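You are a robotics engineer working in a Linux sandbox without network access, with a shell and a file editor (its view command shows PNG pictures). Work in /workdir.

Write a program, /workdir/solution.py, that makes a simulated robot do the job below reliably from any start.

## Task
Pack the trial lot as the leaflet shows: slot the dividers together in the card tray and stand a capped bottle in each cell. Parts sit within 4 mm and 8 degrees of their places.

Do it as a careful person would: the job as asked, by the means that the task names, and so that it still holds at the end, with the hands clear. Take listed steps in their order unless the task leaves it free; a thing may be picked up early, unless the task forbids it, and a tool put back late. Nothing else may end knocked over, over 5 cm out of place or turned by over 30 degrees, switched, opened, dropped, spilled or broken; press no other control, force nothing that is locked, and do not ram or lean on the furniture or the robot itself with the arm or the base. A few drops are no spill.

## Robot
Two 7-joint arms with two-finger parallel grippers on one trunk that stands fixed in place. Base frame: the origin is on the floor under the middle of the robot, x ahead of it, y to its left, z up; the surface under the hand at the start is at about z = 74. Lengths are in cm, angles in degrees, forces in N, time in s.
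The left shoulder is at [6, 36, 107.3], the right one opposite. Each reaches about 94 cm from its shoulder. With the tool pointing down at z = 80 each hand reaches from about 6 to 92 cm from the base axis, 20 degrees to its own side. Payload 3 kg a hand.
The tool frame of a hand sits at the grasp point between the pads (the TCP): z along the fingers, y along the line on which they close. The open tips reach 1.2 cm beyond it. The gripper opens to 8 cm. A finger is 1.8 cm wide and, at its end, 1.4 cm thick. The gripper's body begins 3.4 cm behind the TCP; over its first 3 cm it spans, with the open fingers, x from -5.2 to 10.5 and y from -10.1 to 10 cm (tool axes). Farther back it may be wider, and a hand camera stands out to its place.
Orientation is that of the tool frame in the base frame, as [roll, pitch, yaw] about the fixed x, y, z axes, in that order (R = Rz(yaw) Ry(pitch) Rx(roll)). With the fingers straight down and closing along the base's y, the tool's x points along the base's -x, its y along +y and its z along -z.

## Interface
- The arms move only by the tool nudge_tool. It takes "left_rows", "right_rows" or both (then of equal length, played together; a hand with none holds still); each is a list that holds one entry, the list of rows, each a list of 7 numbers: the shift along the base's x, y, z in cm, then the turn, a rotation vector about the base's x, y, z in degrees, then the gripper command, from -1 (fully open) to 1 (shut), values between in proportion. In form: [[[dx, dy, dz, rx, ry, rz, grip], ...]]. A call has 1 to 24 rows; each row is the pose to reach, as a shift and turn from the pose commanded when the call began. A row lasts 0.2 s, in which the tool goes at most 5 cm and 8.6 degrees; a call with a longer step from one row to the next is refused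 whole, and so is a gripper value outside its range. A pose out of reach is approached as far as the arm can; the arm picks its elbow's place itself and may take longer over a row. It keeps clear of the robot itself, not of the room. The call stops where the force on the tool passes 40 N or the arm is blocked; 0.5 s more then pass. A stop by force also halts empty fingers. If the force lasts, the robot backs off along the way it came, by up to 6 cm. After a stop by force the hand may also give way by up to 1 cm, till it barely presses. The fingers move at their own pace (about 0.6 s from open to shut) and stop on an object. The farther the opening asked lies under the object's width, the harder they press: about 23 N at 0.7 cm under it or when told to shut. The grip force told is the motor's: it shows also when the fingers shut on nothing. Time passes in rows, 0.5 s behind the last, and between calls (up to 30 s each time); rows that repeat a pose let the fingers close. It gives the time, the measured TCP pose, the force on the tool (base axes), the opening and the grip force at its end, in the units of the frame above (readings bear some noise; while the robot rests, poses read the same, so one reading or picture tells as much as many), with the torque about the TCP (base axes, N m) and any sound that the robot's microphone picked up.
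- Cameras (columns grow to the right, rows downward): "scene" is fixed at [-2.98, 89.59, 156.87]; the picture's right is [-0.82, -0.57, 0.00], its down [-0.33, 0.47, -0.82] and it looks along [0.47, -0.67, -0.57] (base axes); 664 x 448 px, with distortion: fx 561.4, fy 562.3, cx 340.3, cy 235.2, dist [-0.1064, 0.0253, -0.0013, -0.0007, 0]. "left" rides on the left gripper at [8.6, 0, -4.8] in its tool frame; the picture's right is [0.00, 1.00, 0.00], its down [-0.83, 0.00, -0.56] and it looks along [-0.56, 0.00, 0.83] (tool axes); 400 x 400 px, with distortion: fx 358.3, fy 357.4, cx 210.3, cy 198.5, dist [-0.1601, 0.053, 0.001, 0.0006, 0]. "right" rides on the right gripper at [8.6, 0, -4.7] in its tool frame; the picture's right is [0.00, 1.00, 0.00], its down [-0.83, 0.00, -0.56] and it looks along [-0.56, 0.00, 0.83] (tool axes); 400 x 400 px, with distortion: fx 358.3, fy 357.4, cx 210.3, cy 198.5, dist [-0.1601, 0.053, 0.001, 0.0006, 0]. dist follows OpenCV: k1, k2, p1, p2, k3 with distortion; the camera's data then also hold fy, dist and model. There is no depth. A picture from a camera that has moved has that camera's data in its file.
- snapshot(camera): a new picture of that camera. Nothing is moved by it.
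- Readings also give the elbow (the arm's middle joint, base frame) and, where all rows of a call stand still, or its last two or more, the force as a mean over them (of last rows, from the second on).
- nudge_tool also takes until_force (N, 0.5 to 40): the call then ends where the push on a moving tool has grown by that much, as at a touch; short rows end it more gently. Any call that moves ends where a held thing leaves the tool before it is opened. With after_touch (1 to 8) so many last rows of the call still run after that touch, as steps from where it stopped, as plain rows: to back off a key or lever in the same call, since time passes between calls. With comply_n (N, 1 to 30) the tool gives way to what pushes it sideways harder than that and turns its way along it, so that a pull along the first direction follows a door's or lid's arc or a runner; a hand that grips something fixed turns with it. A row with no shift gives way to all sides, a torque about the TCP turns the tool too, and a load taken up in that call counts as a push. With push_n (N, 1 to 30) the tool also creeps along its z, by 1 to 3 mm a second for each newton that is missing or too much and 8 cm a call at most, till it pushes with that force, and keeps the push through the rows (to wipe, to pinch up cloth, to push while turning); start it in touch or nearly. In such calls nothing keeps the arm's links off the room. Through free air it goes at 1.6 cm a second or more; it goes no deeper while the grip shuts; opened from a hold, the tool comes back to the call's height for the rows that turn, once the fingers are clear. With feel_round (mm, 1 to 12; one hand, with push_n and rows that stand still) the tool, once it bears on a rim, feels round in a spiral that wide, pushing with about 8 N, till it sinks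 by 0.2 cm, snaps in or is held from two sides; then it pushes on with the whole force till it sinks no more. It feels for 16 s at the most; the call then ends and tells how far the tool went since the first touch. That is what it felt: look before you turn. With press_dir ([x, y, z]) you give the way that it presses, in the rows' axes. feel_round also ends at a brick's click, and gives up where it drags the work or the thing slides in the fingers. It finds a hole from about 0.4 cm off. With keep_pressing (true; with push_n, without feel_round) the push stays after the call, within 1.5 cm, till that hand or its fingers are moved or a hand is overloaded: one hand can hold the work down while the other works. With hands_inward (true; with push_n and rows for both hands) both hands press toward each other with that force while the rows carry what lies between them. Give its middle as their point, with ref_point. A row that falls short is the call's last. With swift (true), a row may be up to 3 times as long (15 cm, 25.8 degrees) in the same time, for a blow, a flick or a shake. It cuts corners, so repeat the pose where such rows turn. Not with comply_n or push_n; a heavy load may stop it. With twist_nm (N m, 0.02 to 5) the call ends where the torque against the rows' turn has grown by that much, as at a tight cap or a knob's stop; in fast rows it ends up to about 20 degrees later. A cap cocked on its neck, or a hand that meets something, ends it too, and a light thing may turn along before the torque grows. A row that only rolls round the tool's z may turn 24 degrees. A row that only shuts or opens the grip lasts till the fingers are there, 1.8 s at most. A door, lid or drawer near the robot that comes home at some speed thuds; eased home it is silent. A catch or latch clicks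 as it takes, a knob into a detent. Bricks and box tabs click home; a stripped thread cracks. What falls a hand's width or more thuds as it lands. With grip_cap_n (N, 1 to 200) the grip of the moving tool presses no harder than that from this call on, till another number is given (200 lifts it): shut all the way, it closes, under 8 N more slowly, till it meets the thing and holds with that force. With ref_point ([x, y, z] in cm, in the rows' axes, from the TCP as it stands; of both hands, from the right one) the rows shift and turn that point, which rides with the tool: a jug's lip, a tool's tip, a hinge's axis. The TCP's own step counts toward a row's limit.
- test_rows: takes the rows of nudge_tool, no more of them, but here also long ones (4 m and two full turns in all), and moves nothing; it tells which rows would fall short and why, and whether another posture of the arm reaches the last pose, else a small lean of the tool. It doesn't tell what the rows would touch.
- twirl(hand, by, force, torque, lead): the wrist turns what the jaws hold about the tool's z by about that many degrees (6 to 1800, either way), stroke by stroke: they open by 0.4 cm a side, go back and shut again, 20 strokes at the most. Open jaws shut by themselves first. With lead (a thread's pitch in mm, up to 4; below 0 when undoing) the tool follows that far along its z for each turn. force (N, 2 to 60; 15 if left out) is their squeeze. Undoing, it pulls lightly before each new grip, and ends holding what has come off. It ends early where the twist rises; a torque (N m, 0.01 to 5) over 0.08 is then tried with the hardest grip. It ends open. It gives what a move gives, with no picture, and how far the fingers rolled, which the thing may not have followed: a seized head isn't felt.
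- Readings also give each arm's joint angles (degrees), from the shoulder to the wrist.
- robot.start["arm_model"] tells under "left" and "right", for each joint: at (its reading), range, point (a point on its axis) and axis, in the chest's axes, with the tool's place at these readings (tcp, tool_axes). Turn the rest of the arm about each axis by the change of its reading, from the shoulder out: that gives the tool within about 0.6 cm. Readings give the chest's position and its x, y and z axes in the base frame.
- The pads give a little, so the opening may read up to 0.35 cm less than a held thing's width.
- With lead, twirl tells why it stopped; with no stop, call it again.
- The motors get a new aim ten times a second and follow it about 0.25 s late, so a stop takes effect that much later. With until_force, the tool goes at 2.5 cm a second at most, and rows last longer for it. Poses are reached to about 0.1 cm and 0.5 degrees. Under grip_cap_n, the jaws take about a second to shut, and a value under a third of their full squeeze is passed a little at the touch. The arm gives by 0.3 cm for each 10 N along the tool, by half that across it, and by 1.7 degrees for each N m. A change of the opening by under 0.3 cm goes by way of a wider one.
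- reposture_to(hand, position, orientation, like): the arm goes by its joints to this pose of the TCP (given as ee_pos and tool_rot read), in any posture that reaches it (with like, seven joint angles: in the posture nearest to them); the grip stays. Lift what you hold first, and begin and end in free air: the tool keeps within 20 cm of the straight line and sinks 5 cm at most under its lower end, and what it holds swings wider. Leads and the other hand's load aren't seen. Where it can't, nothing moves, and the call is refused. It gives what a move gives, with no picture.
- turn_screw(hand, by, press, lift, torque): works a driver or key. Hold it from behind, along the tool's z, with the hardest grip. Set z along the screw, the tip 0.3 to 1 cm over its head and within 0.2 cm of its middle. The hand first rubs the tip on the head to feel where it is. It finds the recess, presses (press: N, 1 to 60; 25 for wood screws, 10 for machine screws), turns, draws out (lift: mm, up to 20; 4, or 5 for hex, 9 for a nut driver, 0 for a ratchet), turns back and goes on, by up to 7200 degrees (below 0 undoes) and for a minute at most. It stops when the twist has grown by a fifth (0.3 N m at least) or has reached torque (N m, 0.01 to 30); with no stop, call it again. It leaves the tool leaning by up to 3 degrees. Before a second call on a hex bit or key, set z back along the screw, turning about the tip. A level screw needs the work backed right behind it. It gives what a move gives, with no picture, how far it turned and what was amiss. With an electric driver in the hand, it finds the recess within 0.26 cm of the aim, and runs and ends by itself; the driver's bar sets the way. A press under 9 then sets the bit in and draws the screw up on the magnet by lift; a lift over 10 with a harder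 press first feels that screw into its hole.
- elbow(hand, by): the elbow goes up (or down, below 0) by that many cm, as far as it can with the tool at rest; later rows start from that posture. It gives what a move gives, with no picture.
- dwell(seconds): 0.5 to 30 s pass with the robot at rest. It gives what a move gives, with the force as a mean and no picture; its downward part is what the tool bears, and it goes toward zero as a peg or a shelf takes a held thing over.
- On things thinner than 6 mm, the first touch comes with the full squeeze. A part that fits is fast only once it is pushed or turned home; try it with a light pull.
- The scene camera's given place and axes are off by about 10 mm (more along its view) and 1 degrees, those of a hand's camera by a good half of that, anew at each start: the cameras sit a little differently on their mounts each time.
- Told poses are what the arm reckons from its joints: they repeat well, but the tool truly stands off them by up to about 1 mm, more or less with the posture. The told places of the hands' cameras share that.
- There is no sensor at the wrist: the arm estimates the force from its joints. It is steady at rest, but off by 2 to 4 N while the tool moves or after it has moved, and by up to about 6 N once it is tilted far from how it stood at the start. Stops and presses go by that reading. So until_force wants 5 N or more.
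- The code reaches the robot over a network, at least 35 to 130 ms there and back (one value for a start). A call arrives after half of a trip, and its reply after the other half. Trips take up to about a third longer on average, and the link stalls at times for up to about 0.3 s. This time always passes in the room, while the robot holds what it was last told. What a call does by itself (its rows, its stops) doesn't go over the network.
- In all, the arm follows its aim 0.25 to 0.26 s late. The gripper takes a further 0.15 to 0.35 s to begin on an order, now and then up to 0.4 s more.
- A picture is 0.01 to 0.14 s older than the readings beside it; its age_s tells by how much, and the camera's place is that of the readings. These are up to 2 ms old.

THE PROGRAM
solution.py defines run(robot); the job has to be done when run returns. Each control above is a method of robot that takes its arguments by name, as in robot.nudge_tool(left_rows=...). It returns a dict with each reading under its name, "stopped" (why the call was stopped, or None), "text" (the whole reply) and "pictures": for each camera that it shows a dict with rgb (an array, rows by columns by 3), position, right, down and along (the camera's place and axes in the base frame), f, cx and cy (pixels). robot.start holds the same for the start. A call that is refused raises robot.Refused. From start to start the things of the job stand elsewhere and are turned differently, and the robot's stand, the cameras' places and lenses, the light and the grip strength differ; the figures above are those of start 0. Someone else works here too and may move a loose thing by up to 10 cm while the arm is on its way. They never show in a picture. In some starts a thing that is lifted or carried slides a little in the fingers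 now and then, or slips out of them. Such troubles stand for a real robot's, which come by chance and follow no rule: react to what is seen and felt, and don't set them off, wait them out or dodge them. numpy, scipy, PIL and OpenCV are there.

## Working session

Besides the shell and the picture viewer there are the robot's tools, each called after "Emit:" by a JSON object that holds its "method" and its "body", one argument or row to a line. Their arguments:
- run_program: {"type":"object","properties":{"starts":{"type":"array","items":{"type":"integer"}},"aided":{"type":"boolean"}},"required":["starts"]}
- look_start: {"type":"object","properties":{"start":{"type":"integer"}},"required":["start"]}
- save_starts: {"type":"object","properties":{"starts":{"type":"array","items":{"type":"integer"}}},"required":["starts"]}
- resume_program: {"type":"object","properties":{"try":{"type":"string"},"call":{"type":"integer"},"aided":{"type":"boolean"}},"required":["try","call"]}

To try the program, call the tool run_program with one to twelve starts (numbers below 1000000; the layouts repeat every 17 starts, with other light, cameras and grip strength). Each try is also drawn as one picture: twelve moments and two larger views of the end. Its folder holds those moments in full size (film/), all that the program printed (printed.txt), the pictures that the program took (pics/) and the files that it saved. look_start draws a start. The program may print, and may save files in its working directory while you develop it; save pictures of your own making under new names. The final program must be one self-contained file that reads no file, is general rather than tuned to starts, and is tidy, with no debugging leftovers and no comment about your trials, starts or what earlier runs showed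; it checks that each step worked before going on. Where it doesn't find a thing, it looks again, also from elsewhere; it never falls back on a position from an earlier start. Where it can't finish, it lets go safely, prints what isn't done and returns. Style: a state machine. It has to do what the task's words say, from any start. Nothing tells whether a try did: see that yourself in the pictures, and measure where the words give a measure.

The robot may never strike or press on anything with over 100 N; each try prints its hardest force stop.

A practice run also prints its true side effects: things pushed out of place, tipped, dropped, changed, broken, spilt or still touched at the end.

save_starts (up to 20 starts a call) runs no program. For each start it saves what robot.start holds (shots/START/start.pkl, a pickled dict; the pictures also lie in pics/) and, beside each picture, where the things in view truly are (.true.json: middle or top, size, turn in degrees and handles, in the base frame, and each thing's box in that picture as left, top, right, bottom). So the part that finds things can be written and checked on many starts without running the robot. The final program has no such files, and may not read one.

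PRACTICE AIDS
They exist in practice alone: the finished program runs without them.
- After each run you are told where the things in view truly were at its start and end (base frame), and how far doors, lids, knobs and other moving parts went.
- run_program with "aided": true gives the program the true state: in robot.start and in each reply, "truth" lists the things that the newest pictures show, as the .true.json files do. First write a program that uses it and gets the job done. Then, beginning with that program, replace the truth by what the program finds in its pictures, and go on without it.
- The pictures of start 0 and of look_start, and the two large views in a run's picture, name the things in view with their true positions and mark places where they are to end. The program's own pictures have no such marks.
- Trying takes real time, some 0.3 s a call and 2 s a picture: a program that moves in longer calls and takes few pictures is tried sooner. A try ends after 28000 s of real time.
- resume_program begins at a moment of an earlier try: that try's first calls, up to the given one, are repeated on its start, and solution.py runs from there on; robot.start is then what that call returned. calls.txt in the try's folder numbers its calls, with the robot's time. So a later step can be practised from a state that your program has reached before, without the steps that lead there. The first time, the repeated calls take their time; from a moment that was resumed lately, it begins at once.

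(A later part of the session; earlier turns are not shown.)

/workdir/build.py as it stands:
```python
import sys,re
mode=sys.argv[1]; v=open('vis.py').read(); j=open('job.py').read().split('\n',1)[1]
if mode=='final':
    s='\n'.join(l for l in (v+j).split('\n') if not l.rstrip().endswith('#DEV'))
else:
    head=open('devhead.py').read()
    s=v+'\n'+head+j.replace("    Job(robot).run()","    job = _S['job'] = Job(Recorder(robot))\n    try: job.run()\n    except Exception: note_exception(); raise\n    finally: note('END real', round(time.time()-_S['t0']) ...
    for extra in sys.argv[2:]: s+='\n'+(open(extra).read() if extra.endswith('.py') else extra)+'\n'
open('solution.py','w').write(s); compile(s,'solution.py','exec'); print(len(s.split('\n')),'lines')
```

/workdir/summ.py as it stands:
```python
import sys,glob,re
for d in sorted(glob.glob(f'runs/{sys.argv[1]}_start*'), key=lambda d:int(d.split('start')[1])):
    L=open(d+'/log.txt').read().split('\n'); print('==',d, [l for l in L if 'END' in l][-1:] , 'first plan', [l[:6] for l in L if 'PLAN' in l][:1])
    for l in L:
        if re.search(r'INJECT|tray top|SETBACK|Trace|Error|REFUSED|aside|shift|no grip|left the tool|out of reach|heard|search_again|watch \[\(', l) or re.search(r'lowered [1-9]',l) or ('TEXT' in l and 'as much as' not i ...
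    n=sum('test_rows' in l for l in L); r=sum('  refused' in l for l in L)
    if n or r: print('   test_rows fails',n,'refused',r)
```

```bash
cd /workdir && sed -n 386,760p job.py
```

```text
            solids.append(load.pose(box(load.kind.low - (0.3, 0.2, 1.5), load.kind.high + 0.2)))
        result = fit(views, card_outline(edges, solids), self.tray, (0.2, 0.2, 0, 0, 0, 0.7), (8, 5, 3, 2, 2))
        note('fit_tray', round(float(result.share), 2), round(result.count), (self.tray.inverse() * result.pose).place[:2].round(2), round((self.tray.inverse() * result.pose).yaw, 2), true_error('tray', result.pose))  #DEV
        if result.good(0.45, 30):
            self.tray = result.pose
        return result.good(0.45, 30)

    def find_tray(self):
        """Finds the tray again after it may have been moved; gives the views that show it."""
        views, last = self.look_at(self.tray.place, 34, 2), self.tray
        for view in views:
            self.tray = search(view, TRAY_EDGES[::2], CARD, last.place, 13, RIM, last.yaw + np.arange(-44, 45, 2))[0][1]
            if self.fit_tray(views):
                return views
        self.tray = last
        return views if self.fit_tray(views) else []

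    def find_stand(self, views, place):
        """Finds the stand near a place by the dividers that have not yet been taken from it."""
        slots = [(part.kind.name, self.stand.inverse() * part.pose) for part in self.stocked()] or STAND
        edges = np.vstack([placed(DIVIDER_EDGES[name], slot) for name, slot in slots])
        yaws = self.stand.yaw + np.arange(-44, 45, 2) if self.stand else np.arange(0, 360, 2)
        guesses = [self.stand] + [search(view, edges[::3], CARD, place, 11, RIM, yaws)[0][1] for view in views]
        fits = [fit(views, card_outline(edges), guess, (1, 1, 0.05, 0, 0, 2)) for guess in guesses if guess]
        best = max(fits, key=lambda result: result.share - 0.03 * apart(result.pose.place, place), default=Fit(None))
        if best.pose: note('stand', 1.0, round(float(best.share), 2), best.pose.place.round(2), round(best.pose.yaw, 1))  #DEV
        if best.good(0.5 if self.stand else 0.65, 40 * len(slots)):
            self.stand = best.pose
            self.footholds.append(self.stand.place)

    def find_dividers(self, place):
        """Looks near a place for the stand, and sees which of its slots hold a divider; False if none does."""
        views = self.look_at(np.r_[place[:2], RIM], 29, 2)
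        self.find_stand(views, place)
        if self.stand and views:
            self.parts = [part for part in self.parts if part not in self.stocked()]
            for name, slot in STAND:
                outline = card_outline(DIVIDER_EDGES[name])
                result = fit(views, outline, self.stand * slot, (0, 0.2, 0, 0, 0, 0.5), (8, 5, 3, 2, 2))
                result = fit(views, outline, slid_divider(views, name, result.pose), (0, 0.1, 0, 0, 0, 0.3), (3, 2))
                if result.good(0.55, 60):
                    self.parts.append(Part(DIVIDERS[name], result.pose))
        note('  stocked', [part.kind.name for part in self.stocked()])  #DEV
        return bool(self.stocked())

    def covers(self, but=None):
        """Solids that enclose the tray, the stand and the known bottles."""
        solids = [self.tray(TRAY_SOLID * 1.03)] + ([self.stand(STAND_SOLID)] if self.stand else [])
        bottles = [part for part in self.parts + self.packed() if part.kind is BOTTLE and part is not but]
        return solids + [part.pose(solid * 1.15) for part in bottles for solid in (BODY, CAP)]

    def watch_standing(self, views, but=None):
        """Brings the standing bottles up to date with the views, and forgets any bottle that is plainly gone."""
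        taken = [part.pose for part in self.packed() + [but] if part and part.kind is BOTTLE]
        fresh = [Part(BOTTLE, pose) for pose in standing_bottles(views, taken) if not self.over_tray(pose.place)]
        for part in self.loose(BOTTLE):
            replaced = any(apart(part.pose.place, other.pose.place) < 4 for other in fresh)
            if part is not but and (replaced or bottle_colours(views, part.pose, self.covers(but=part))[1] < 0.3):
                self.parts.remove(part)
        self.parts += fresh
        self.footholds += [part.pose.place for part in fresh]

    def watch_bottles(self, views):
        """Brings all the bottles on the table up to date with the views."""
        self.watch_standing(views)
        poses = fallen_bottles(views, self.covers())
        self.parts += [Part(BOTTLE, pose) for pose in poses if not self.over_tray(pose.place, 1.5)]
        note('  watch', [(p.pose.place.round(1).tolist(), round(p.pose.lean), round(bearing(p.pose.axes[:, 2])), true_error('bottle', p.pose)) for p in self.loose(BOTTLE) if not p.upright], 'loose', len(self.loose(BOTTLE)), 'packed', sum(p.kind is BOTTLE for p in self.packed()))  #DEV

    def watch_tray_top(self, views):
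        """Looks for a dropped bottle that stands, leans or lies on the dividers or on the packed bottles."""
        solids = [part.pose(TOP * (1.1, 1.1, 1.0)) for part in self.parts + self.packed() if part.kind is BOTTLE]
        poses = [pose for floor in (RIM, RIM + 2.85) for pose in standing_bottles(views, [], floor)]
        fits = [fit(views, bottle_outline(solids), pose, (0.3, 0.3, 0.3, 2, 2, 0))
                for pose in poses + fallen_bottles(views, solids, self.tray)
                if self.over_tray(pose.place, 1.0) and pose.place[2] > RIM + 1]
        best = max(fits, key=lambda result: result.share, default=Fit(None))
        note('  tray top', [(f.pose.place.round(1).tolist(), round(f.pose.lean), round(float(f.share), 2), round(f.count), true_error('bottle', f.pose)) for f in fits])  #DEV
        if best.good(0.45, 50):
            self.parts.append(Part(BOTTLE, best.pose))

    def sitting(self, seat, views):
        """The pose of the part that the views show in or just above a seat, or None."""
        if seat.kind is BOTTLE:
            outline, sigma, rises = bottle_outline(with_body=False), (0.2, 0.2, 0.4, 0, 0, 0), (0, 0.8, 1.6)
        else:
            outline, sigma = card_outline(DIVIDER_EDGES[seat.kind.name]), (0.1, 0.2, 0.4, 0, 1, 1)
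            rises = (0, 0.8, 1.6, 2.8, 4.0)
        fits = [fit(views, outline, self.tray * seat.pose * Pose(rise * UP), sigma) for rise in rises]
        best = max(fits, key=lambda result: result.share)
        d = (self.tray * seat.pose).inverse() * best.pose; note('  sitting', [round(float(f.share), 2) for f in fits], round(best.count), d.place.round(2), round(d.lean, 1), round(d.yaw, 1), true_seat(seat))  #DEV
        right_colour = seat.kind is not BOTTLE or bottle_colours(views, best.pose)[0] > 0.7
        return best.pose if best.good(0.5, 20) and right_colour else None

    def examine(self, seat, hand=None):
        """As sitting, from new close views on either side of the seat, which show how deep the part lies."""
        pose = self.tray * seat.pose
        hand = hand or self.nearest_hand(pose.place)
        views = [view for side in (-5, 5) for view in self.look_at(pose((0, side, 0)), 24, 1, hand)]
        return self.sitting(seat, views)

    def well_seated(self, seat, pose):
        if pose is None:
            return False
        error = (self.tray * seat.pose).inverse() * pose
        if seat.kind is BOTTLE:
            return np.hypot(*error.place[:2]) < 0.6 and error.place[2] < 0.8
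        return np.hypot(*error.place[:2]) < 0.4 and error.place[2] < 0.3 and error.lean < 2


# ---------------------------------------------------------------- planning

class Planner:
    def __init__(self, bench):
        self.bench = bench
        self.failed = []        # aims at which a grip came to nothing

    def holds(self, hand, frames, grips, obstacles, spread=None):
        """For each grip that can be taken on a part in one of these frames, a list of (cost, frame, aim)."""
        found = {}
        obstacles = obstacles[np.linalg.norm(obstacles - frames[0].place, axis=1) < 30]
        for frame, grip in itertools.product(frames, grips):
            aim = hand.aim_for(frame * grip.tool)
            spare = hand.spare_reach(aim)
            if spare > 0 and hand.spare_reach(raised(aim, CARRY)) > 0:
                gap = clearance(aim, grip.width + spread if spread else grip.opening, obstacles)
                if gap > 0.15:
                    cost = abs(aim[3] - hand.facing(aim) + 20 * hand.side) / 8 + max(0.0, abs(aim[4]) - 45) + abs(aim[5])
                    cost += 8 * max(0.0, 2 - spare) + 40 * max(0.0, 1 - gap)
                    cost += sum(200 for bad in self.failed if apart(aim, bad) < 2 and np.abs(aim - bad).max() < 12)
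                    found.setdefault(grip, []).append((cost, frame, aim))
        return found

    def pick_holds(self, hand, part, grips):
        return self.holds(hand, part.frames(self.bench.tray.yaw), grips, self.bench.obstacles(but=part))

    def seat_holds(self, hand, seat, tray, others=()):
        """The holds at a seat with the tray at that pose, once all the seats before it are filled."""
        seats = self.bench.seats
        filled = [other for other in seats if other.filled or seats.index(other) < seats.index(seat)]
        skins = [(tray * other.pose)(other.kind.skin) for other in filled] + [part.skin for part in others]
        obstacles = np.vstack([self.bench.leaflet, tray(TRAY_SKIN), *skins])
        return self.holds(hand, [tray * seat.pose * posed(yaw=spin) for spin in seat.spins], seat.kind.grips, obstacles, 1.2)

    @staticmethod
    def pairings(hand, part, picks, places, seat=None):
        """(cost, transfer) for each way of joining a hold on the part to a hold with the same grip at a goal."""
        return [(grip.cost + a + b + apart(hand.shoulder, pick) / 2 + apart(pick, place) / 4 + abs(pick[3] - place[3]) / 12,
                 Transfer(hand, part, grip, origin, goal, seat))
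                for grip in places for (a, origin, pick), (b, goal, place) in itertools.product(picks.get(grip, []), places[grip])]

    def ways_to_seat(self, seat):
        """Ways to fill a seat. Cheapest are those that leave a part in reach of each later seat."""
        bench = self.bench
        parts = [part for part in bench.loose(seat.kind) if part.upright]
        parts = [part for part in parts if bench.over_tray(part.pose.place)] or parts       # one that sticks halfway
        seats = [other for other in bench.seats if other.kind is seat.kind and not other.filled]
        costs, ways = np.full((len(seats), len(parts)), 1000.0), []
        for hand in bench.hands:
            picks = [self.pick_holds(hand, part, seat.kind.grips) for part in parts]
            for i, other in enumerate(seats):
                standing_by = [part for part in bench.loose(BOTTLE) if other is seat and not bench.over_tray(part.pose.place)]
                places = self.seat_holds(hand, other, bench.tray, standing_by)
                for j, part in enumerate(parts):
                    pairs = self.pairings(hand, part, picks[j], places, other)
                    costs[i, j] = min([costs[i, j]] + [cost for cost, _ in pairs])
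                    ways += [(j, *pair) for pair in pairs if other is seat]
        later = [np.delete(np.delete(costs, seats.index(seat), 0), j, 1) for j in range(len(parts))]
        later = [rest[linear_sum_assignment(rest)].sum() for rest in later]
        return [(cost + later[j], transfer) for j, cost, transfer in ways]

    def crowds(self, place, seat):
        """Whether a bottle at that place may keep the hand from a divider or from its seat."""
        dividers = [part.pose for part in self.bench.loose(seat.kind)] + [self.bench.tray * seat.pose]
        return seat.kind is not BOTTLE and any(apart(place, pose.place) < 15 for pose in dividers)

    def free_spots(self, part):
        """Places on the table with room round them, the roomiest near the middle of the robot's reach first."""
        bench = self.bench
        spots = level_grid(bench.tray.place, 60, 5.0, TABLE).reshape(-1, 3)
        spots = spots[bench.off_table(spots) < 0]
        room = KDTree(bench.obstacles(but=part)[:, :2]).query(spots[:, :2])[0]
        merit = np.minimum(room, 14) - np.hypot(spots[:, 0] - 56, spots[:, 1]) / 6 - np.maximum(bench.off_table(spots) + 6, 0)
        return [spots[k] for k in np.argsort(-merit) if room[k] > 5.5 and not bench.over_tray(spots[k])]

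    def ways_to_stand(self, part, seat):
        """Ways to stand a bottle on a free spot from which it can be brought to the seat."""
        bench, ways = self.bench, []
        grips = BOTTLE.grips * (part.pose.lean < 60) + RIGHTING_GRIPS * (not part.upright)
        picks = {hand: self.pick_holds(hand, part, grips) for hand in bench.hands}
        served = {hand: list(self.seat_holds(hand, seat, bench.tray)) for hand in bench.hands}
        obstacles = bench.obstacles(but=part)
        spots = [spot for spot in self.free_spots(part) if not self.crowds(spot, seat)]
        spots = [spot for spot in spots if apart(spot, part.pose.place) > 5 or not part.upright]
        for rank, spot in enumerate(spots[:20] if any(picks.values()) else []):
            frames = Part(BOTTLE, Pose(spot + 4.4 * UP)).frames()
            if seat.kind is not BOTTLE or any(self.holds(hand, frames, served[hand], obstacles) for hand in bench.hands):
                for hand in bench.hands:
                    pairs = self.pairings(hand, part, picks[hand], self.holds(hand, frames, picks[hand], obstacles))
                    ways += [(cost + 3 * rank, transfer) for cost, transfer in pairs]
        return ways

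    def ways_to_lay(self, part):
        """Ways to lay a fallen bottle down where, and pointing so that, it can be stood up."""
        bench, ways = self.bench, []
        picks = {hand: self.pick_holds(hand, part, LIFTING_GRIPS) for hand in bench.hands}
        obstacles = bench.obstacles(but=part)
        for rank, spot in enumerate(self.free_spots(part)[:6] if any(picks.values()) else []):
            for yaw in range(0, 360, 45):
                frames = Part(BOTTLE, posed(spot + 2.35 * UP, yaw, 90)).frames()[::15]
                onward = [hold[0] for hand in bench.hands
                          for holds in self.holds(hand, frames, RIGHTING_GRIPS[:1], obstacles).values() for hold in holds]
                for hand in bench.hands if onward else []:
                    pairs = self.pairings(hand, part, picks[hand], self.holds(hand, frames, picks[hand], obstacles))
                    ways += [(cost + min(onward) + 3 * rank, transfer) for cost, transfer in pairs]
        return ways

    def way_there(self, hand, aim, opening):
        """A clear path that the arm can follow from where it is to a hold; None if there is none."""
        path = self.bench.route(hand, hand.aim, backed(aim, 10), opening)
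        self.bench.make_room_for(hand)
        return path + [aim] if path and hand.can_follow(path + [aim]) else None

    def first_workable(self, ways):
        """The cheapest of the transfers whose whole path is clear and that the arm can follow."""
        refused = []
        for _, transfer in sorted(ways, key=lambda way: way[0]):
            hand, pick, place = transfer.hand, transfer.pick, transfer.place
            mark = np.r_[100 * hand.side, pick, place]
            if any(np.abs(mark[:len(other)] - other).max() < 8 for other in refused):
                continue
            there = self.way_there(hand, pick, transfer.grip.opening)
            onward = there and self.bench.route(hand, pick, raised(place, CARRY), transfer.grip.width, transfer.load)
            if onward and hand.can_follow([*there, *onward, place, *retreat(place)]):
                return transfer
            note('  refused', hand.name, pick.round(0), place.round(0), bool(there), bool(onward))  #DEV
            refused.append(mark if there else mark[:7])
            if len(refused) > 80:
                break
        return None

    def shove_lengths(self, part, way):
        """How far a lying bottle may be slid that way along its axis, as (cost, length); cheap if it can then be gripped."""
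        bench, lengths = self.bench, []
        obstacles = bench.obstacles(but=part)
        ahead = (obstacles - part.pose.place) @ posed(yaw=bearing(way)).axes
        in_line = ahead[(ahead[:, 0] > 0) & (np.hypot(ahead[:, 1], ahead[:, 2]) < 1.8), 0]
        for length in (4, 7, 10, 14, 18, 23):
            goal = Part(BOTTLE, Pose(part.pose.place + length * way, part.pose.axes))
            if length + 5.5 > in_line.min(initial=99) or bench.off_table(goal.pose.place) > max(2, bench.off_table(part.pose.place)):
                break
            ways_on = sum(len(self.holds(hand, goal.frames(), LIFTING_GRIPS, obstacles)) for hand in bench.hands)
            lengths.append((length + 100 / (0.25 + ways_on), length))
        return lengths

    def shove(self, part):
        """A stroke of the shut fingers along a lying bottle's axis that frees it, as (hand, first aim, last aim)."""
        bench, strokes = self.bench, []
        obstacles, everything = bench.obstacles(but=part), bench.obstacles()
        for way in (heading(bearing(part.pose.axes[:, 2]) + turn) for turn in (0, 180)):
            lengths = self.shove_lengths(part, way)
            for hand, yaw, tilt in itertools.product(bench.hands, range(0, 360, 30), (0, 20, -20, 32, -32, 45, 60)):
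                tool = posed(part.pose.place + 0.3 * UP, bearing(way) + yaw, tilt + 180)
                starts = (hand.aim_for(Pose(tool.place - gap * way, tool.axes)) for gap in (6.5, 7.5, 8.5))
                start = next((aim for aim in starts if clearance(aim, 0.0, everything) > 0.4), None)
                for cost, length in lengths if start is not None else []:
                    aims = between(start, shifted(start, (length + 0.7) * way), 2.5, 90) + [raised(start, CARRY), start]
                    gap = min(min(hand.spare_reach(aim), clearance(aim, 0.0, obstacles)) for aim in aims)
                    if gap < 0.2:
                        break
                    strokes.append((cost + abs(tilt) / 6 + (yaw % 90) / 6 + 10 * max(0.0, 1.5 - gap), hand, start, aims[-3]))
        for _, hand, start, end in sorted(strokes, key=lambda stroke: stroke[0])[:30]:
            there = bench.route(hand, hand.aim, shifted(start, 6 * UP), 0.0)
            bench.make_room_for(hand)
            if there and hand.can_follow([*there, start, end, raised(end, CARRY)]):
                return hand, start, end
        return None

    def drag(self, in_reach, body, cards, others):
        """The least slide of a thing towards the robot that brings it into reach, as (hand, aim, shift), or None.

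        The thing's surface is the points body, it may be pinched by one of the cards, and the others stay put."""
        bench, room = self.bench, KDTree(others[:, :2])
        slides = itertools.product((2.0, 3.0, 3.8, 4.5, 5.5, 7.0), (0, 20, -20, 40, -40))
        for distance, turn in [] if in_reach(np.zeros(3)) else slides:
            shift, pinches = -distance * heading(turn), []
            if room.query((body + shift)[:, :2])[0].min() < 0.8 or not in_reach(shift + 0.4 * heading(turn)):
                continue
            obstacles = np.vstack([others - share * shift for share in (0, 0.5, 1)] + [part.skin for part in bench.packed()])
            for hand, card in itertools.product(bench.hands, cards):
                holds = self.holds(hand, card.frames(), card.kind.grips, obstacles)
                pinches += [(grip.cost + cost - card.pose.place @ shift, hand, aim)
                            for grip in holds for cost, _, aim in holds[grip]]
            for _, hand, aim in sorted(pinches, key=lambda pinch: pinch[0])[:10]:
                if self.way_there(hand, aim, 2.2):
                    return hand, aim, shift
        return None

    def tray_drag(self):
        bench = self.bench
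        fetcher = bench.nearest_hand(bench.stand.place)

        def in_reach(shift):
            tray = Pose(shift) * bench.tray
            return all(any(self.seat_holds(hand, seat, tray) for hand in (bench.hands if seat.kind is BOTTLE else [fetcher]))
                       for seat in bench.seats if not seat.filled)

        walls = [Part(DIVIDERS["short"], bench.tray * wall) for wall in TRAY_WALLS]
        return self.drag(in_reach, bench.tray(TRAY_SKIN), walls, np.vstack([bench.leaflet] + [part.skin for part in bench.parts]))

    def stand_drag(self):
        bench, dividers = self.bench, self.bench.stocked()

        def in_reach(shift):
            moved = [Part(part.kind, Pose(shift) * part.pose) for part in dividers]
            return np.linalg.norm(shift) < 4.2 and all(
                any(self.holds(hand, part.frames(), part.kind.grips[:1], bench.leaflet) for hand in bench.hands) for part in moved)

        others = np.vstack([bench.leaflet, bench.tray(TRAY_SKIN)] + [part.skin for part in bench.loose(BOTTLE)])
        return dividers and self.drag(in_reach, np.vstack([part.skin for part in dividers]), dividers, others)


# ---------------------------------------------------------------- the state machine

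class Job:
    """Each state is a method that does one step, checks it, and returns the next state."""

    def __init__(self, robot):
        self.robot, self.bench = robot, Bench(robot)
        self.planner = Planner(self.bench)
        self.views, self.heaps = [], []
        self.transfer = self.stroke = None
        self.surveys = self.searches = self.drags = self.setbacks = self.moves = 0
        self.sought = 0         # how many missing bottles the whole table has been searched for
        self.trouble = None

    def run(self):
        state = self.survey
        while state:
            note_state(self, state)  #DEV
            try:
                state = state()
            except Lost:
                state = self.setback(self.find_lost, "parts keep slipping from the fingers")
            except (Blocked, self.robot.Refused):
                note_exception()  #DEV
                state = self.setback(self.back_off, "the arm keeps being blocked")

    def setback(self, state, trouble):
        self.setbacks += 1
        note('SETBACK', state.__name__, trouble)  #DEV
        return state if self.setbacks <= 30 else self.give_up(trouble)

    def give_up(self, trouble):
        self.trouble = self.trouble or trouble
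        return self.finish

    def overview(self):
        """Views of the whole table from high above; each call takes them from somewhat different places."""
        views, shift = [], (0, 5, -4)[self.surveys % 3]
        self.surveys += 1
        stations = [(45, 48, 20), (45, 27, 20), (45, 7, 20), (66, 7, -4), (66, 27, -4), (66, 48, -4)]
        for hand in self.bench.hands:
            aims = [np.array([x + shift, hand.side * (y + shift), 111, 0, tilt, 0], float) for x, y, tilt in stations]
            views += self.bench.look_from(hand, aims)
        return views

    # ---- getting to know the table

    def survey(self):
        bench = self.bench
        for hand in bench.hands:
            hand.move(raised(hand.aim, ALOFT), hand.rest)
        self.views += self.overview()
        for hand in bench.hands:
```

```bash
cd /workdir && sed -n 761,1160p job.py
```

```text
            hand.camera.balance([view for view in self.views if view.camera is hand.camera])
        bench.leaflet = find_leaflet(self.views, margin=3.0)
        self.heaps = card_heaps(self.views, 3)
        note('leaflet', len(bench.leaflet), bench.leaflet[[0, -1]].round(1).tolist() if len(bench.leaflet) else None, 'heaps', [h[:2].tolist() for h in self.heaps])  #DEV
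        return self.survey if not len(bench.leaflet) and self.surveys < 2 else self.calibrate

    def calibrate(self):
        """Finds the tray with each hand's camera, and from several views of it the error of that camera's mount."""
        bench = self.bench
        for hand in bench.hands[::-1]:
            places = sorted(self.heaps[:2], key=lambda heap: abs(heap[1])) + self.heaps[2:]
            if not any(self.calibrate_on(hand, place) for place in ([bench.tray.place] if bench.tray else places)):
                return self.survey if self.surveys < 3 else self.give_up("the tray was not found")
        bench.seats = leaflet_seats(bench.tray)
        bench.footholds += list(bench.tray(TRAY_SOLID))
        return self.find_parts

    def calibrate_on(self, hand, place):
        bench, camera, outline, sigma = self.bench, hand.camera, card_outline(TRAY_EDGES), (1, 1, 0, 0, 0, 2)
        camera.mount = np.zeros(6)
        views = bench.look_at(np.r_[place[:2], RIM], 33, 1, hand)
        guesses = [search(view, TRAY_EDGES[::2], CARD, place, 8, RIM + rise, np.arange(0, 180, 2))[0]
                   for view in views for rise in np.arange(-3.6, 3.7, 1.2)]
        score, pose = max(guesses, key=lambda guess: guess[0], default=(0, None))
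        note('tray guess', hand.name, round(float(score), 2), pose and pose.place.round(1))  #DEV
        if score < 0.55:
            return False
        tray = posed(views[0].at_height(views[0].project([pose.place]), RIM)[0], pose.yaw)
        camera.mount[:3] = (tray.place - pose.place) @ views[0].eye.axes
        tray = fit(views, outline, tray, sigma, (8, 6, 4, 3), camera).pose
        facing = hand.facing(tray.place)
        aims = [bench.viewpoint(hand, tray.place + side * heading(facing + 90), 28, facing) for side in (-9, 9)]
        around = [bench.viewpoint(hand, tray.place, 26, facing + turn * hand.side) for turn in range(100, -181, -10)]
        around = [aim for aim in around if aim is not None]
        aims += [around[k] for k in np.unique(np.linspace(0, len(around) - 1, 4).round().astype(int)) if around]
        for view in bench.look_from(hand, aims):
            views.append(view)
            tray = fit(views, outline, tray, sigma, (14, 10, 7, 5, 3), camera).pose
        earlier = [view for view in self.views if view.camera is camera]
        result = fit(views + earlier, outline, tray, sigma, (4, 3, 2, 2), camera)
        note('calibrated', hand.name, len(views), round(float(result.share), 2), camera.mount[:3].round(2), np.degrees(camera.mount[3:]).round(2), true_error('tray', result.pose))  #DEV
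        if len(views) < 4 or not result.good(0.6, 500):
            return False
        bench.tray = result.pose
        self.views += views
        return True

    def find_parts(self):
        bench = self.bench
        leaflet = find_leaflet(self.views, margin=1.0)
        bench.leaflet = leaflet if len(leaflet) else bench.leaflet
        places = [heap for heap in card_heaps(self.views, 4) if not bench.over_tray(heap)]
        if not bench.stand and not any(bench.find_dividers(place) for place in places[:2]):
            if self.surveys >= 3:
                return self.give_up("the dividers were not found")
            self.views = self.overview()
            return self.find_parts
        bench.watch_bottles(self.views)
        note('leaflet', len(bench.leaflet), bench.leaflet[[0, -1]].round(1).tolist() if len(bench.leaflet) else None, 'bottles', len(bench.loose(BOTTLE)))  #DEV
        if bench.missing() > 0 and self.surveys < 2:
            self.views += self.overview()
            return self.find_parts
        bench.footholds += list(bench.leaflet[bench.leaflet[:, 2] < TABLE + 1])
        self.views = []
        return self.draw_near

    def draw_near(self):
        """Where a seat or a divider is out of reach, slides the tray or the stand the least way that helps."""
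        bench = self.bench
        drag = self.drags < 4 and (self.planner.tray_drag() or self.planner.stand_drag())
        if not drag:
            return self.choose
        hand, aim, shift = drag
        note('shift', shift.round(1), hand.name, aim.round(1))  #DEV
        self.drags += 1
        hand.open(2.2)
        bench.travel(hand, backed(aim, 10))
        if hand.feel_to(aim, step=0.8) < 0.5:
            hand.open(0.0)
            hand.feel_to(shifted(aim, shift), force=20)
            hand.open(2.2)
        hand.move(*retreat(hand.aim), step=2.5)
        if not bench.over_tray(aim[:3], 1.0):
            bench.find_dividers(bench.stand.place + shift)
        return self.check_tray

    # ---- moving one part

    def choose(self):
        """Plans the next move: into the first empty seat if that can be done, else one that helps towards it."""
        bench, planner = self.bench, self.planner
        seat = next((seat for seat in bench.seats if not seat.filled), None)
        on_tray = [part for part in bench.loose(BOTTLE) if bench.over_tray(part.pose.place)]
        if seat is None:
            return self.inspect
        if bench.missing() > self.sought or not bench.loose(seat.kind):
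            return self.search_again
        self.sought = min(self.sought, bench.missing())
        self.moves += 1
        if self.moves > 70:
            return self.give_up("too many tries were needed")
        self.transfer = None if on_tray else planner.first_workable(planner.ways_to_seat(seat))
        bottles = on_tray or [part for part in bench.loose(BOTTLE) if seat.kind is BOTTLE or planner.crowds(part.pose.place, seat)]
        bottles.sort(key=lambda part: (not part.upright, apart(part.pose.place, bench.tray(seat.pose.place))))
        for part in bottles:
            self.transfer = self.transfer or planner.first_workable(planner.ways_to_stand(part, seat))
        fallen = [part for part in bottles if not part.upright]
        for part in fallen:
            self.transfer = self.transfer or planner.first_workable(planner.ways_to_lay(part))
        if self.transfer:
            t = self.transfer; note('PLAN', bench.seats.index(seat), t.hand.name, t.part.kind.name, 'seat' if t.seat else 'aside-stand' if t.goal.lean < 9 else 'aside-lay', t.grip.tool.place.round(1), t.pick.round(1).tolist(), t.place.round(1).tolist())  #DEV
            return self.approach
        for part in fallen:
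            self.stroke = planner.shove(part)
            if self.stroke:
                note('PLAN shove', self.stroke[0].name, self.stroke[1].round(1).tolist(), self.stroke[2].round(1).tolist())  #DEV
                bench.parts.remove(part)
                return self.shove
        return self.search_again

    def approach(self):
        """Looks at the part from above and again from close by, so that it is known to be still."""
        bench, transfer = self.bench, self.transfer
        hand, part = transfer.hand, transfer.part
        hand.open(transfer.grip.opening)
        bench.travel(hand, backed(transfer.pick, 10))
        share, tolerance = (0.7, 0.5) if part in bench.stocked() else (0.45, 1.5)       # dividers look much alike
        if not self.sight(hand.look(), share, tolerance, refine=True):
            return self.setback(self.find_moved, "a part is not where it was seen")
        hand.move(backed(transfer.pick, 4), step=2.0)
        if not self.sight(hand.look(), share=0.25, tolerance=0.35):
            return self.setback(self.find_moved, "a part is not where it was seen")
        if clearance(transfer.pick, transfer.grip.opening, bench.obstacles(but=part)) < 0.02:
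            hand.move(backed(transfer.pick, 10))
            return self.setback(self.choose, "there is no room for the fingers")
        return self.grasp

    def sight(self, view, share, tolerance, refine=False):
        """Whether the view shows the part within that tolerance of where it was; it may also refine the part's pose."""
        transfer, part = self.transfer, self.transfer.part
        in_cell = self.bench.over_tray(part.pose.place) and part.pose.place[2] < RIM + 1
        if part.kind is BOTTLE:
            self.bench.watch_standing([view], but=part)
            outline = bottle_outline(with_body=not in_cell)
            sigma = (0.5, 0.5, 0.08, 1.5, 1.5, 0) if part.upright else (0.1, 0.5, 0.5, 4, 1.5, 0)
        else:
            outline, sigma = card_outline(DIVIDER_EDGES[part.kind.name]), (0.04, 0.2, 0, 0, 0, 0.5)
        fits = [fit([view], outline, part.pose, sigma, reaches) for reaches in ((8, 5, 3, 2, 2), (18, 12, 8, 5, 3, 2, 2))]
        best = max(fits, key=lambda result: result.share)
        origin = best.pose * part.pose.inverse() * transfer.origin
        wrong_colour = part.kind is BOTTLE and not in_cell and bottle_colours([view], best.pose)[1] < 0.5
        note('  sight', [round(float(f.share), 2) for f in fits], wrong_colour, (best.pose.place - part.pose.place).round(2), round(best.pose.lean, 1), true_error(part.kind.name, best.pose))  #DEV
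        if not best.good(share, 12) or wrong_colour or apart(origin(transfer.grip.tool.place), transfer.pick) > tolerance:
            return False
        if refine:
            part.pose, transfer.origin = best.pose, origin
        return True

    def grasp(self):
        bench, transfer = self.bench, self.transfer
        hand, part, grip = transfer.hand, transfer.part, transfer.grip
        if hand.feel_to(transfer.pick, force=8.0, step=0.5) > 0.45 or not hand.shut(grip.width):
            note('  no grip', hand.opening, (hand.aim - transfer.pick).round(2))  #DEV
            hand.open(grip.opening)
            return self.setback(self.find_moved, "a part cannot be gripped")
        note('  gripped', hand.opening, (hand.aim - transfer.pick).round(2))  #DEV
        transfer.held = Pose(hand.pose.inverse()(part.pose.place) * (1, 0, 1), transfer.held.axes)
        bench.parts.remove(part)
        return self.lift

    def lift(self):
        transfer, hand = self.transfer, self.transfer.hand
        if self.bench.over_tray(transfer.origin.place) and transfer.part.kind is BOTTLE and transfer.origin.lean < 70:
            hand.feel_to(shifted(hand.aim, 3 * transfer.origin.axes[:, 2]))
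        hand.move(raised(hand.aim, CARRY), step=1.5)
        if transfer.part.kind is BOTTLE:
            self.check_hold(hand.look(), (0.2, 0.08, 0.5, 0, 1.5, 0))
        return self.carry

    def check_hold(self, view, sigma):
        """Measures how the bottle sits in the fingers: it may lean, or have slid."""
        transfer, tool = self.transfer, self.transfer.hand.pose
        held = tool * transfer.held
        fits = [fit([view], bottle_outline(), Pose(held.place - slide * UP, held.axes), sigma, (12, 8, 5, 3, 2, 2))
                for slide in (0, 0.7)]
        best = max(fits, key=lambda result: result.share)
        d = held.inverse() * best.pose; note('  hold', [round(float(f.share), 2) for f in fits], d.place.round(2), round(d.lean, 1), true_error('bottle', best.pose))  #DEV
        if best.good(0.6, 30):
            transfer.held = tool.inverse() * best.pose

    def check_pads(self, view):
        """Measures how far to the side the fingers hold the divider, as this same camera sees the tray."""
        transfer, tool = self.transfer, self.transfer.hand.pose
        result = fit([view], pad_outline, tool, (0, 0.15, 0, 0, 0, 0), (6, 4, 3))
        note('  pads', round(float(result.share), 2), tool.inverse()(result.pose.place).round(2))  #DEV
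        if result.good(0.6, 8):
            transfer.held.place[1] = tool.inverse()(result.pose.place)[1]

    def carry(self):
        """Brings the part over its goal, and there measures the tray again."""
        bench, transfer = self.bench, self.transfer
        hand, kind = transfer.hand, transfer.part.kind
        bench.travel(hand, raised(transfer.place, CARRY), transfer.load, step=3.0)
        if transfer.seat:
            view, in_tray = hand.look(), bench.tray.inverse() * transfer.goal
            if kind is BOTTLE:
                self.check_hold(view, (0.02, 0, 0.5, 0, 0.2, 0))
            else:
                self.check_pads(view)
            if not bench.fit_tray([view], Part(kind, hand.pose * transfer.held)):
                return self.setback(self.put_back, "the tray is not where it was seen")
            transfer.goal = bench.tray * in_tray
        return self.lower

    def lower(self):
        """Lowers the part by touch. Where it stands on an edge, it is lifted and tried again a little aside.

        A divider that misses its seat may have turned in the fingers, so it is first squared up in its stand."""
        transfer, hand, seat = self.transfer, self.transfer.hand, self.transfer.seat
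        divider, entry = transfer.part.kind is not BOTTLE, seat or transfer
        place = shifted(transfer.place, self.bench.tray.axes[:, :2] @ ENTRY_SHIFTS[entry.misses % len(ENTRY_SHIFTS)])
        hand.move(shifted(place, 8.0 * UP), step=2.0)
        note('  entry', (hand.aim - place).round(2), true_error(transfer.part.kind.name, hand.pose * transfer.held))  #DEV
        short = hand.feel_to(shifted(place, -0.15 * UP))
        if (seat or divider) and 0.5 < short < 3.5:
            short = hand.feel_to(shifted(place, -0.15 * UP), force=14.0, step=0.3)
        note('  lowered', round(short, 2), (hand.aim - place).round(2))  #DEV
        if short < 2.0:
            return self.release
        hand.move(raised(hand.aim, CARRY), step=1.5)
        entry.misses += 1
        if seat and divider or entry.misses % len(ENTRY_SHIFTS) == 0:
            return self.setback(self.put_back, "a part does not go into its place")
        return self.carry

    def release(self):
        bench, transfer = self.bench, self.transfer
        hand, part, grip = transfer.hand, transfer.part, transfer.grip
        part.pose = Pose(np.r_[(hand.pose * transfer.held).place[:2], transfer.goal.place[2]], transfer.goal.axes)
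        bench.parts.append(part)
        hand.open(grip.width + 1.2 if transfer.seat else grip.opening)
        hand.move(*retreat(hand.aim), step=2.5)
        if transfer.seat:
            return self.check_seat
        if part in bench.stocked():
            bench.find_dividers(bench.stand.place)
        return self.check_tray if transfer.goal is transfer.origin or bench.over_tray(transfer.origin.place) else self.choose

    def check_seat(self):
        """Sees that the part sits in its seat. One that doesn't counts as loose, and is picked up again."""
        bench, transfer = self.bench, self.transfer
        hand, part, seat = transfer.hand, transfer.part, transfer.seat
        views = [hand.look()]
        if part.kind is not BOTTLE:
            sides = [shifted(hand.aim, side * heading(hand.aim[3] + 90)) for side in (-7, 7)]
            views += itertools.islice(bench.look_from(hand, sorted(sides, key=lambda aim: apart(aim, hand.shoulder))), 1)
        if not bench.fit_tray(views):
            bench.find_tray()
        pose = bench.sitting(seat, views)
        if not bench.well_seated(seat, pose):
            pose = bench.examine(seat, hand)
        if bench.well_seated(seat, pose):
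            seat.filled, self.searches = True, 0
            bench.parts.remove(part)
            return self.choose
        if pose:
            part.pose = pose
            return self.setback(self.choose, "a part does not sit right")
        bench.parts.remove(part)
        return self.setback(self.find_lost, "a part is not in its seat")

    # ---- setbacks

    def shove(self):
        """Slides a lying bottle out of a tight place with the shut fingers, and looks where it has got to."""
        bench, (hand, start, end) = self.bench, self.stroke
        hand.open(0.0)
        bench.travel(hand, shifted(start, 6 * UP))
        if hand.feel_to(start, step=0.5) < 0.6:
            hand.feel_to(end, force=8.0, step=0.5)
            hand.move(shifted(hand.aim, 0.5 * heading(bearing(start - end))))
        self.look_round(hand, hand.aim[:3] + 6 * heading(bearing(end - start)))
        return self.choose

    def put_back(self):
        """Sets the held part down where it was picked up."""
        transfer = self.transfer
        if transfer.goal is transfer.origin:
            return self.give_up("a part could be neither seated nor put back")
        self.planner.failed.append(transfer.place)
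        transfer.seat, transfer.misses, transfer.goal = None, 0, transfer.origin
        return self.carry

    def back_off(self):
        """After a blocked move: goes up, and takes up the work again from what is known."""
        for hand in self.bench.hands:
            if hand.aim[2] < CARRY - 1:
                hand.move(raised(hand.aim, CARRY), step=1.5)
        if any(hand.holding for hand in self.bench.hands):
            return self.put_back
        if self.transfer:
            self.planner.failed.append(self.transfer.pick)
        if not self.bench.seats:
            return self.survey
        return self.find_parts if self.views else self.check_tray

    def look_round(self, hand, place):
        """Lets the bottles round a place come to rest, and looks where they are."""
        bench = self.bench
        hand.move(raised(hand.aim, CARRY), step=2.5)
        hand.open(8.0)
        self.robot.dwell(seconds=2.0)
        bench.watch_bottles(bench.look_at(np.r_[place[:2], TABLE + 4], 38, 3, hand))

    def find_moved(self):
        """Looks from higher up for a part that was not where it had been seen."""
        bench, hand, part = self.bench, self.transfer.hand, self.transfer.part
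        self.planner.failed.append(self.transfer.pick)
        hand.move(backed(self.transfer.pick, 10), step=2.0)
        if part.kind is BOTTLE:
            bench.parts.remove(part)
            self.look_round(hand, part.pose.place)
        elif not bench.over_tray(part.pose.place):
            bench.find_dividers(bench.stand.place)
        return self.check_tray if bench.over_tray(part.pose.place) else self.choose

    def find_lost(self):
        """Looks for a dropped part round the place where it fell; a divider may have dropped back into its stand."""
        bench, hand = self.bench, self.transfer.hand
        place = hand.aim[:3]
        self.look_round(hand, place)
        if self.transfer.part.kind is not BOTTLE:
            bench.find_dividers(bench.stand.place)
        return self.check_tray if bench.over_tray(place, 14) else self.choose

    def check_tray(self):
        """Looks at the whole tray: where it stands, which seats are filled, and whether a bottle lies on it."""
        bench = self.bench
        views = bench.find_tray()
        if not views:
            return self.give_up("the tray was lost from sight")
        bench.parts = [part for part in bench.parts if not bench.over_tray(part.pose.place)]
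        for seat in bench.seats:
            if not seat.filled and bench.sitting(seat, views):
                pose = bench.examine(seat)
                seat.filled = bench.well_seated(seat, pose)
                if pose and not seat.filled:
                    bench.parts.append(Part(seat.kind, pose))
        bench.watch_bottles(views)
        if bench.missing() > 0:
            bench.watch_tray_top(views + bench.look_at(bench.tray.place, 38, 3, tilts=SLANTING))
        return self.draw_near

    def search_again(self):
        """A bottle is missing, or no part can be brought to the next seat: looks over the whole table once more."""
        bench = self.bench
        self.searches, self.sought = self.searches + 1, bench.missing()
        if self.searches > 4:
            return self.give_up("no part for the next seat was found within reach")
        bench.parts = [part for part in bench.parts if part.upright]
        bench.watch_bottles(self.overview())
        if not all(seat.filled for seat in bench.seats if seat.kind is not BOTTLE):
            bench.find_dividers(bench.stand.place)
        return self.check_tray

    # ---- the end

    def inspect(self):
        """Sees that every cell still holds its bottle, looking closer where the view of the whole leaves a doubt."""
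        bench = self.bench
        views = bench.find_tray()
        for seat in bench.seats:
            if seat.kind is BOTTLE and not bench.well_seated(seat, bench.sitting(seat, views)):
                seat.filled = bench.well_seated(seat, bench.examine(seat))
        if all(seat.filled for seat in bench.seats):
            return self.finish
        return self.setback(self.check_tray, "a bottle does not sit right")

    def finish(self):
        """Sets down whatever is still held, clears the hands away, and tells what is not done."""
        for hand in self.bench.hands:
            for step in (self.let_go, self.bench.park):
                with contextlib.suppress(Lost, Blocked, self.robot.Refused):
                    step(hand)
        missing = [seat.kind.name for seat in self.bench.seats if not seat.filled]
        if missing or self.trouble:
            print(f"Not done, as {self.trouble}. Still to be packed: {', '.join(missing) or 'everything'}.")
        else:
            print("The five dividers and twelve bottles are in the tray.")

    def let_go(self, hand):
        if hand.holding:
            hand.feel_to(shifted(hand.aim, (TABLE + 2 - hand.aim[2]) * UP))
            hand.open(self.transfer.grip.opening)


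def run(robot):
    Job(robot).run()
```

```bash
cd /workdir && python3 build.py final && cp solution.py tmp/final_pre_tidy.py && cp job.py tmp/job_v5.py && cp vis.py tmp/vis_v5.py && awk 'length>120{print FNR": "length": "$0}' solution.py; grep -n "note\|true_\|truth" solution.py | head; python3 -c "import pyflakes" 2>&1; python3 --version
```

```text
1655 lines
89: 121:     return np.array([radius * heading(angle) + height * UP for radius, height in profile for angle in range(0, 360, 10)])
101: 122:         samples += [[point + s * side, side, k * along] for point, k in ((start, -1), (end, 1)) for s in (-0.03, 0, 0.03)]
117: 131: DIVIDER_EDGES = {"long": np.vstack([strip((a, 0), (b, 0)) for a, b in ((-10.7, -5.75), (-4.75, -0.5), (0.5, 4.75), (5.75, 10.7))]),
156: 127:         self.fingers = [tool(box((-1.1, s * (opening / 2 - 0.4), -3.0), (1.1, s * (opening / 2 + 2.6), 1.4))) for s in (1, -1)]
456: 124:     for turns, shifts in ((np.arange(-12, 13, 2), np.arange(-3, 3.1)), (np.arange(-2, 2.1, 0.5), np.arange(-1, 1.1, 0.25))):
499: 122:     """Poses of the bottles that lie on the table, or on the tray, where the solids leave a patch of amber unexplained."""
691: 122:     """A way to hold a part: at a height on its axis, with the tool slanted against that axis and a little short of it."""
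723: 121: TRAY_WALLS = [posed((10.7 * k, 0, 0), 90) for k in (1, -1)] + [Pose((x, y, 0)) for x in (2.6, -2.6) for y in (7.9, -7.9)]
1027: 121:                     cost = abs(aim[3] - hand.facing(aim) + 20 * hand.side) / 8 + max(0.0, abs(aim[4]) - 45) + abs(aim[5])
1042: 125:         return self.holds(hand, [tray * seat.pose * posed(yaw=spin) for spin in seat.spins], seat.kind.grips, obstacles, 1.2)
1047: 124:         return [(grip.cost + a + b + apart(hand.shoulder, pick) / 2 + apart(pick, place) / 4 + abs(pick[3] - place[3]) / 12,
1049: 131:                 for grip in places for (a, origin, pick), (b, goal, place) in itertools.product(picks.get(grip, []), places[grip])]
1061: 126:                 standing_by = [part for part in bench.loose(BOTTLE) if other is seat and not bench.over_tray(part.pose.place)]
1082: 126:         merit = np.minimum(room, 14) - np.hypot(spots[:, 0] - 56, spots[:, 1]) / 6 - np.maximum(bench.off_table(spots) + 6, 0)
1096: 121:             if seat.kind is not BOTTLE or any(self.holds(hand, frames, served[hand], obstacles) for hand in bench.hands):
1111: 122:                           for holds in self.holds(hand, frames, RIGHTING_GRIPS[:1], obstacles).values() for hold in holds]
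1141: 125:         """How far a lying bottle may be slid that way along its axis, as (cost, length); cheap if it can then be gripped."""
1148: 133:             if length + 5.5 > in_line.min(initial=99) or bench.off_table(goal.pose.place) > max(2, bench.off_table(part.pose.place)):
1169: 125:                     strokes.append((cost + abs(tilt) / 6 + (yaw % 90) / 6 + 10 * max(0.0, 1.5 - gap), hand, start, aims[-3]))
1187: 125:             obstacles = np.vstack([others - share * shift for share in (0, 0.5, 1)] + [part.skin for part in bench.packed()])
1203: 125:             return all(any(self.seat_holds(hand, seat, tray) for hand in (bench.hands if seat.kind is BOTTLE else [fetcher]))
1207: 130:         return self.drag(in_reach, bench.tray(TRAY_SKIN), walls, np.vstack([bench.leaflet] + [part.skin for part in bench.parts]))
1215: 131:                 any(self.holds(hand, part.frames(), part.kind.grips[:1], bench.leaflet) for hand in bench.hands) for part in moved)
1368: 131:         bottles = on_tray or [part for part in bench.loose(BOTTLE) if seat.kind is BOTTLE or planner.crowds(part.pose.place, seat)]
1411: 122:         fits = [fit([view], outline, part.pose, sigma, reaches) for reaches in ((8, 5, 3, 2, 2), (18, 12, 8, 5, 3, 2, 2))]
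1415: 122:         if not best.good(share, 12) or wrong_colour or apart(origin(transfer.grip.tool.place), transfer.pick) > tolerance:
1503: 125:         return self.check_tray if transfer.goal is transfer.origin or bench.over_tray(transfer.origin.place) else self.choose
1512: 121:             views += itertools.islice(bench.look_from(hand, sorted(sides, key=lambda aim: apart(aim, hand.shoulder))), 1)
Traceback (most recent call last):
  File "<string>", line 1, in <module>
    import pyflakes
ModuleNotFoundError: No module named 'pyflakes'
Python 3.13.15
```

```bash
cd /workdir && python3 summ.py 018 | grep -v 'watch \[' | cut -c1-170 | awk '/^==/{n=0} {n++; if(n<16) print}'
```

```text
== runs/018_start1 [' 374.3 END real 439 cpu 16 setbacks 3 trouble None'] first plan [' 127.0']
    164.9 INJECT stand [-0.2 -7.9  0. ] 2
    169.7 SETBACK find_moved a part is not where it was seen
    250.3 INJECT lift drop 7.7
    253.9 SETBACK find_lost parts keep slipping from the fingers
    327.9 INJECT lower drop 2.8
    334.8 SETBACK find_lost parts keep slipping from the fingers
== runs/018_start3 [' 401.6 END real 465 cpu 19 setbacks 3 trouble None'] first plan [' 157.7']
    129.4 shift [-3.6  1.3 -0. ] left [75.6 10.4 79.6  1.7 -0.   0. ]
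    169.2 INJECT lift drop 7.2
    172.6 SETBACK find_lost parts keep slipping from the fingers
    280.8 INJECT lower drop 2.7
    287.7 SETBACK find_lost parts keep slipping from the fingers
    356.8 INJECT stand [-0.3  7.   0. ] -5
    361.0 SETBACK find_moved a part is not where it was seen
== runs/018_start4 [' 431.2 END real 488 cpu 19 setbacks 4 trouble None'] first plan [' 125.7']
    142.1 INJECT lift drop 8.7
    145.7 SETBACK find_lost parts keep slipping from the fingers
    198.5     TEXT left [  54.    -0.7   81.6 -119.6    0.2    0. ] [1.2, 1.8, 1.9] 0.0 ['stopped in row 17 (left hand): the held thing left the tool; the commanded pose 
    198.5 SETBACK find_lost parts keep slipping from the fingers
    276.2 INJECT stand [ 0.4 -6.9  0. ] -3
    321.8 SETBACK find_moved a part is not where it was seen
    353.5 INJECT lower drop 2.7
    360.5 SETBACK find_lost parts keep slipping from the fingers
== runs/018_start7 [' 364.4 END real 543 cpu 17 setbacks 3 trouble None'] first plan [' 122.1']
    122.1 INJECT stand [0.  4.2 0. ] 1
    131.0 SETBACK find_moved a part is not where it was seen
    207.2 INJECT lift drop 3.8
    210.1 SETBACK find_lost parts keep slipping from the fingers
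    315.6 INJECT lower drop 7.0
    320.2 SETBACK find_lost parts keep slipping from the fingers
== runs/018_start8 [' 491.4 END real 674 cpu 20 setbacks 5 trouble None'] first plan [' 123.2']
    123.2 INJECT stand [ 0.  -7.5  0. ] 6
    133.0 SETBACK find_moved a part is not where it was seen
    186.2 INJECT lower drop 6.2
    191.1 SETBACK find_lost parts keep slipping from the fingers
    247.8 SETBACK put_back the tray is not where it was seen
    293.8 SETBACK put_back the tray is not where it was seen
    367.5 INJECT lift drop 4.8
    370.4 SETBACK find_lost parts keep slipping from the fingers
== runs/018_start9 [' 353.5 END real 536 cpu 14 setbacks 3 trouble None'] first plan [' 120.5']
    167.4 INJECT lift drop 5.0
    170.7 SETBACK find_lost parts keep slipping from the fingers
    250.9 INJECT stand [ 0.3 -7.7  0. ] -1
    256.5 SETBACK find_moved a part is not where it was seen
    311.2 INJECT lower drop 8.0
    315.5 SETBACK find_lost parts keep slipping from the fingers
== runs/018_start14 [' 367.7 END real 538 cpu 16 setbacks 3 trouble None'] first plan [' 122.8']
    138.5 INJECT lift drop 4.9
    141.9 SETBACK find_lost parts keep slipping from the fingers
    272.7 INJECT lower drop 7.2
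    277.3 SETBACK find_lost parts keep slipping from the fingers
    315.0 INJECT stand [-0.4  4.6  0. ] -1
    325.8 SETBACK find_moved a part is not where it was seen
```

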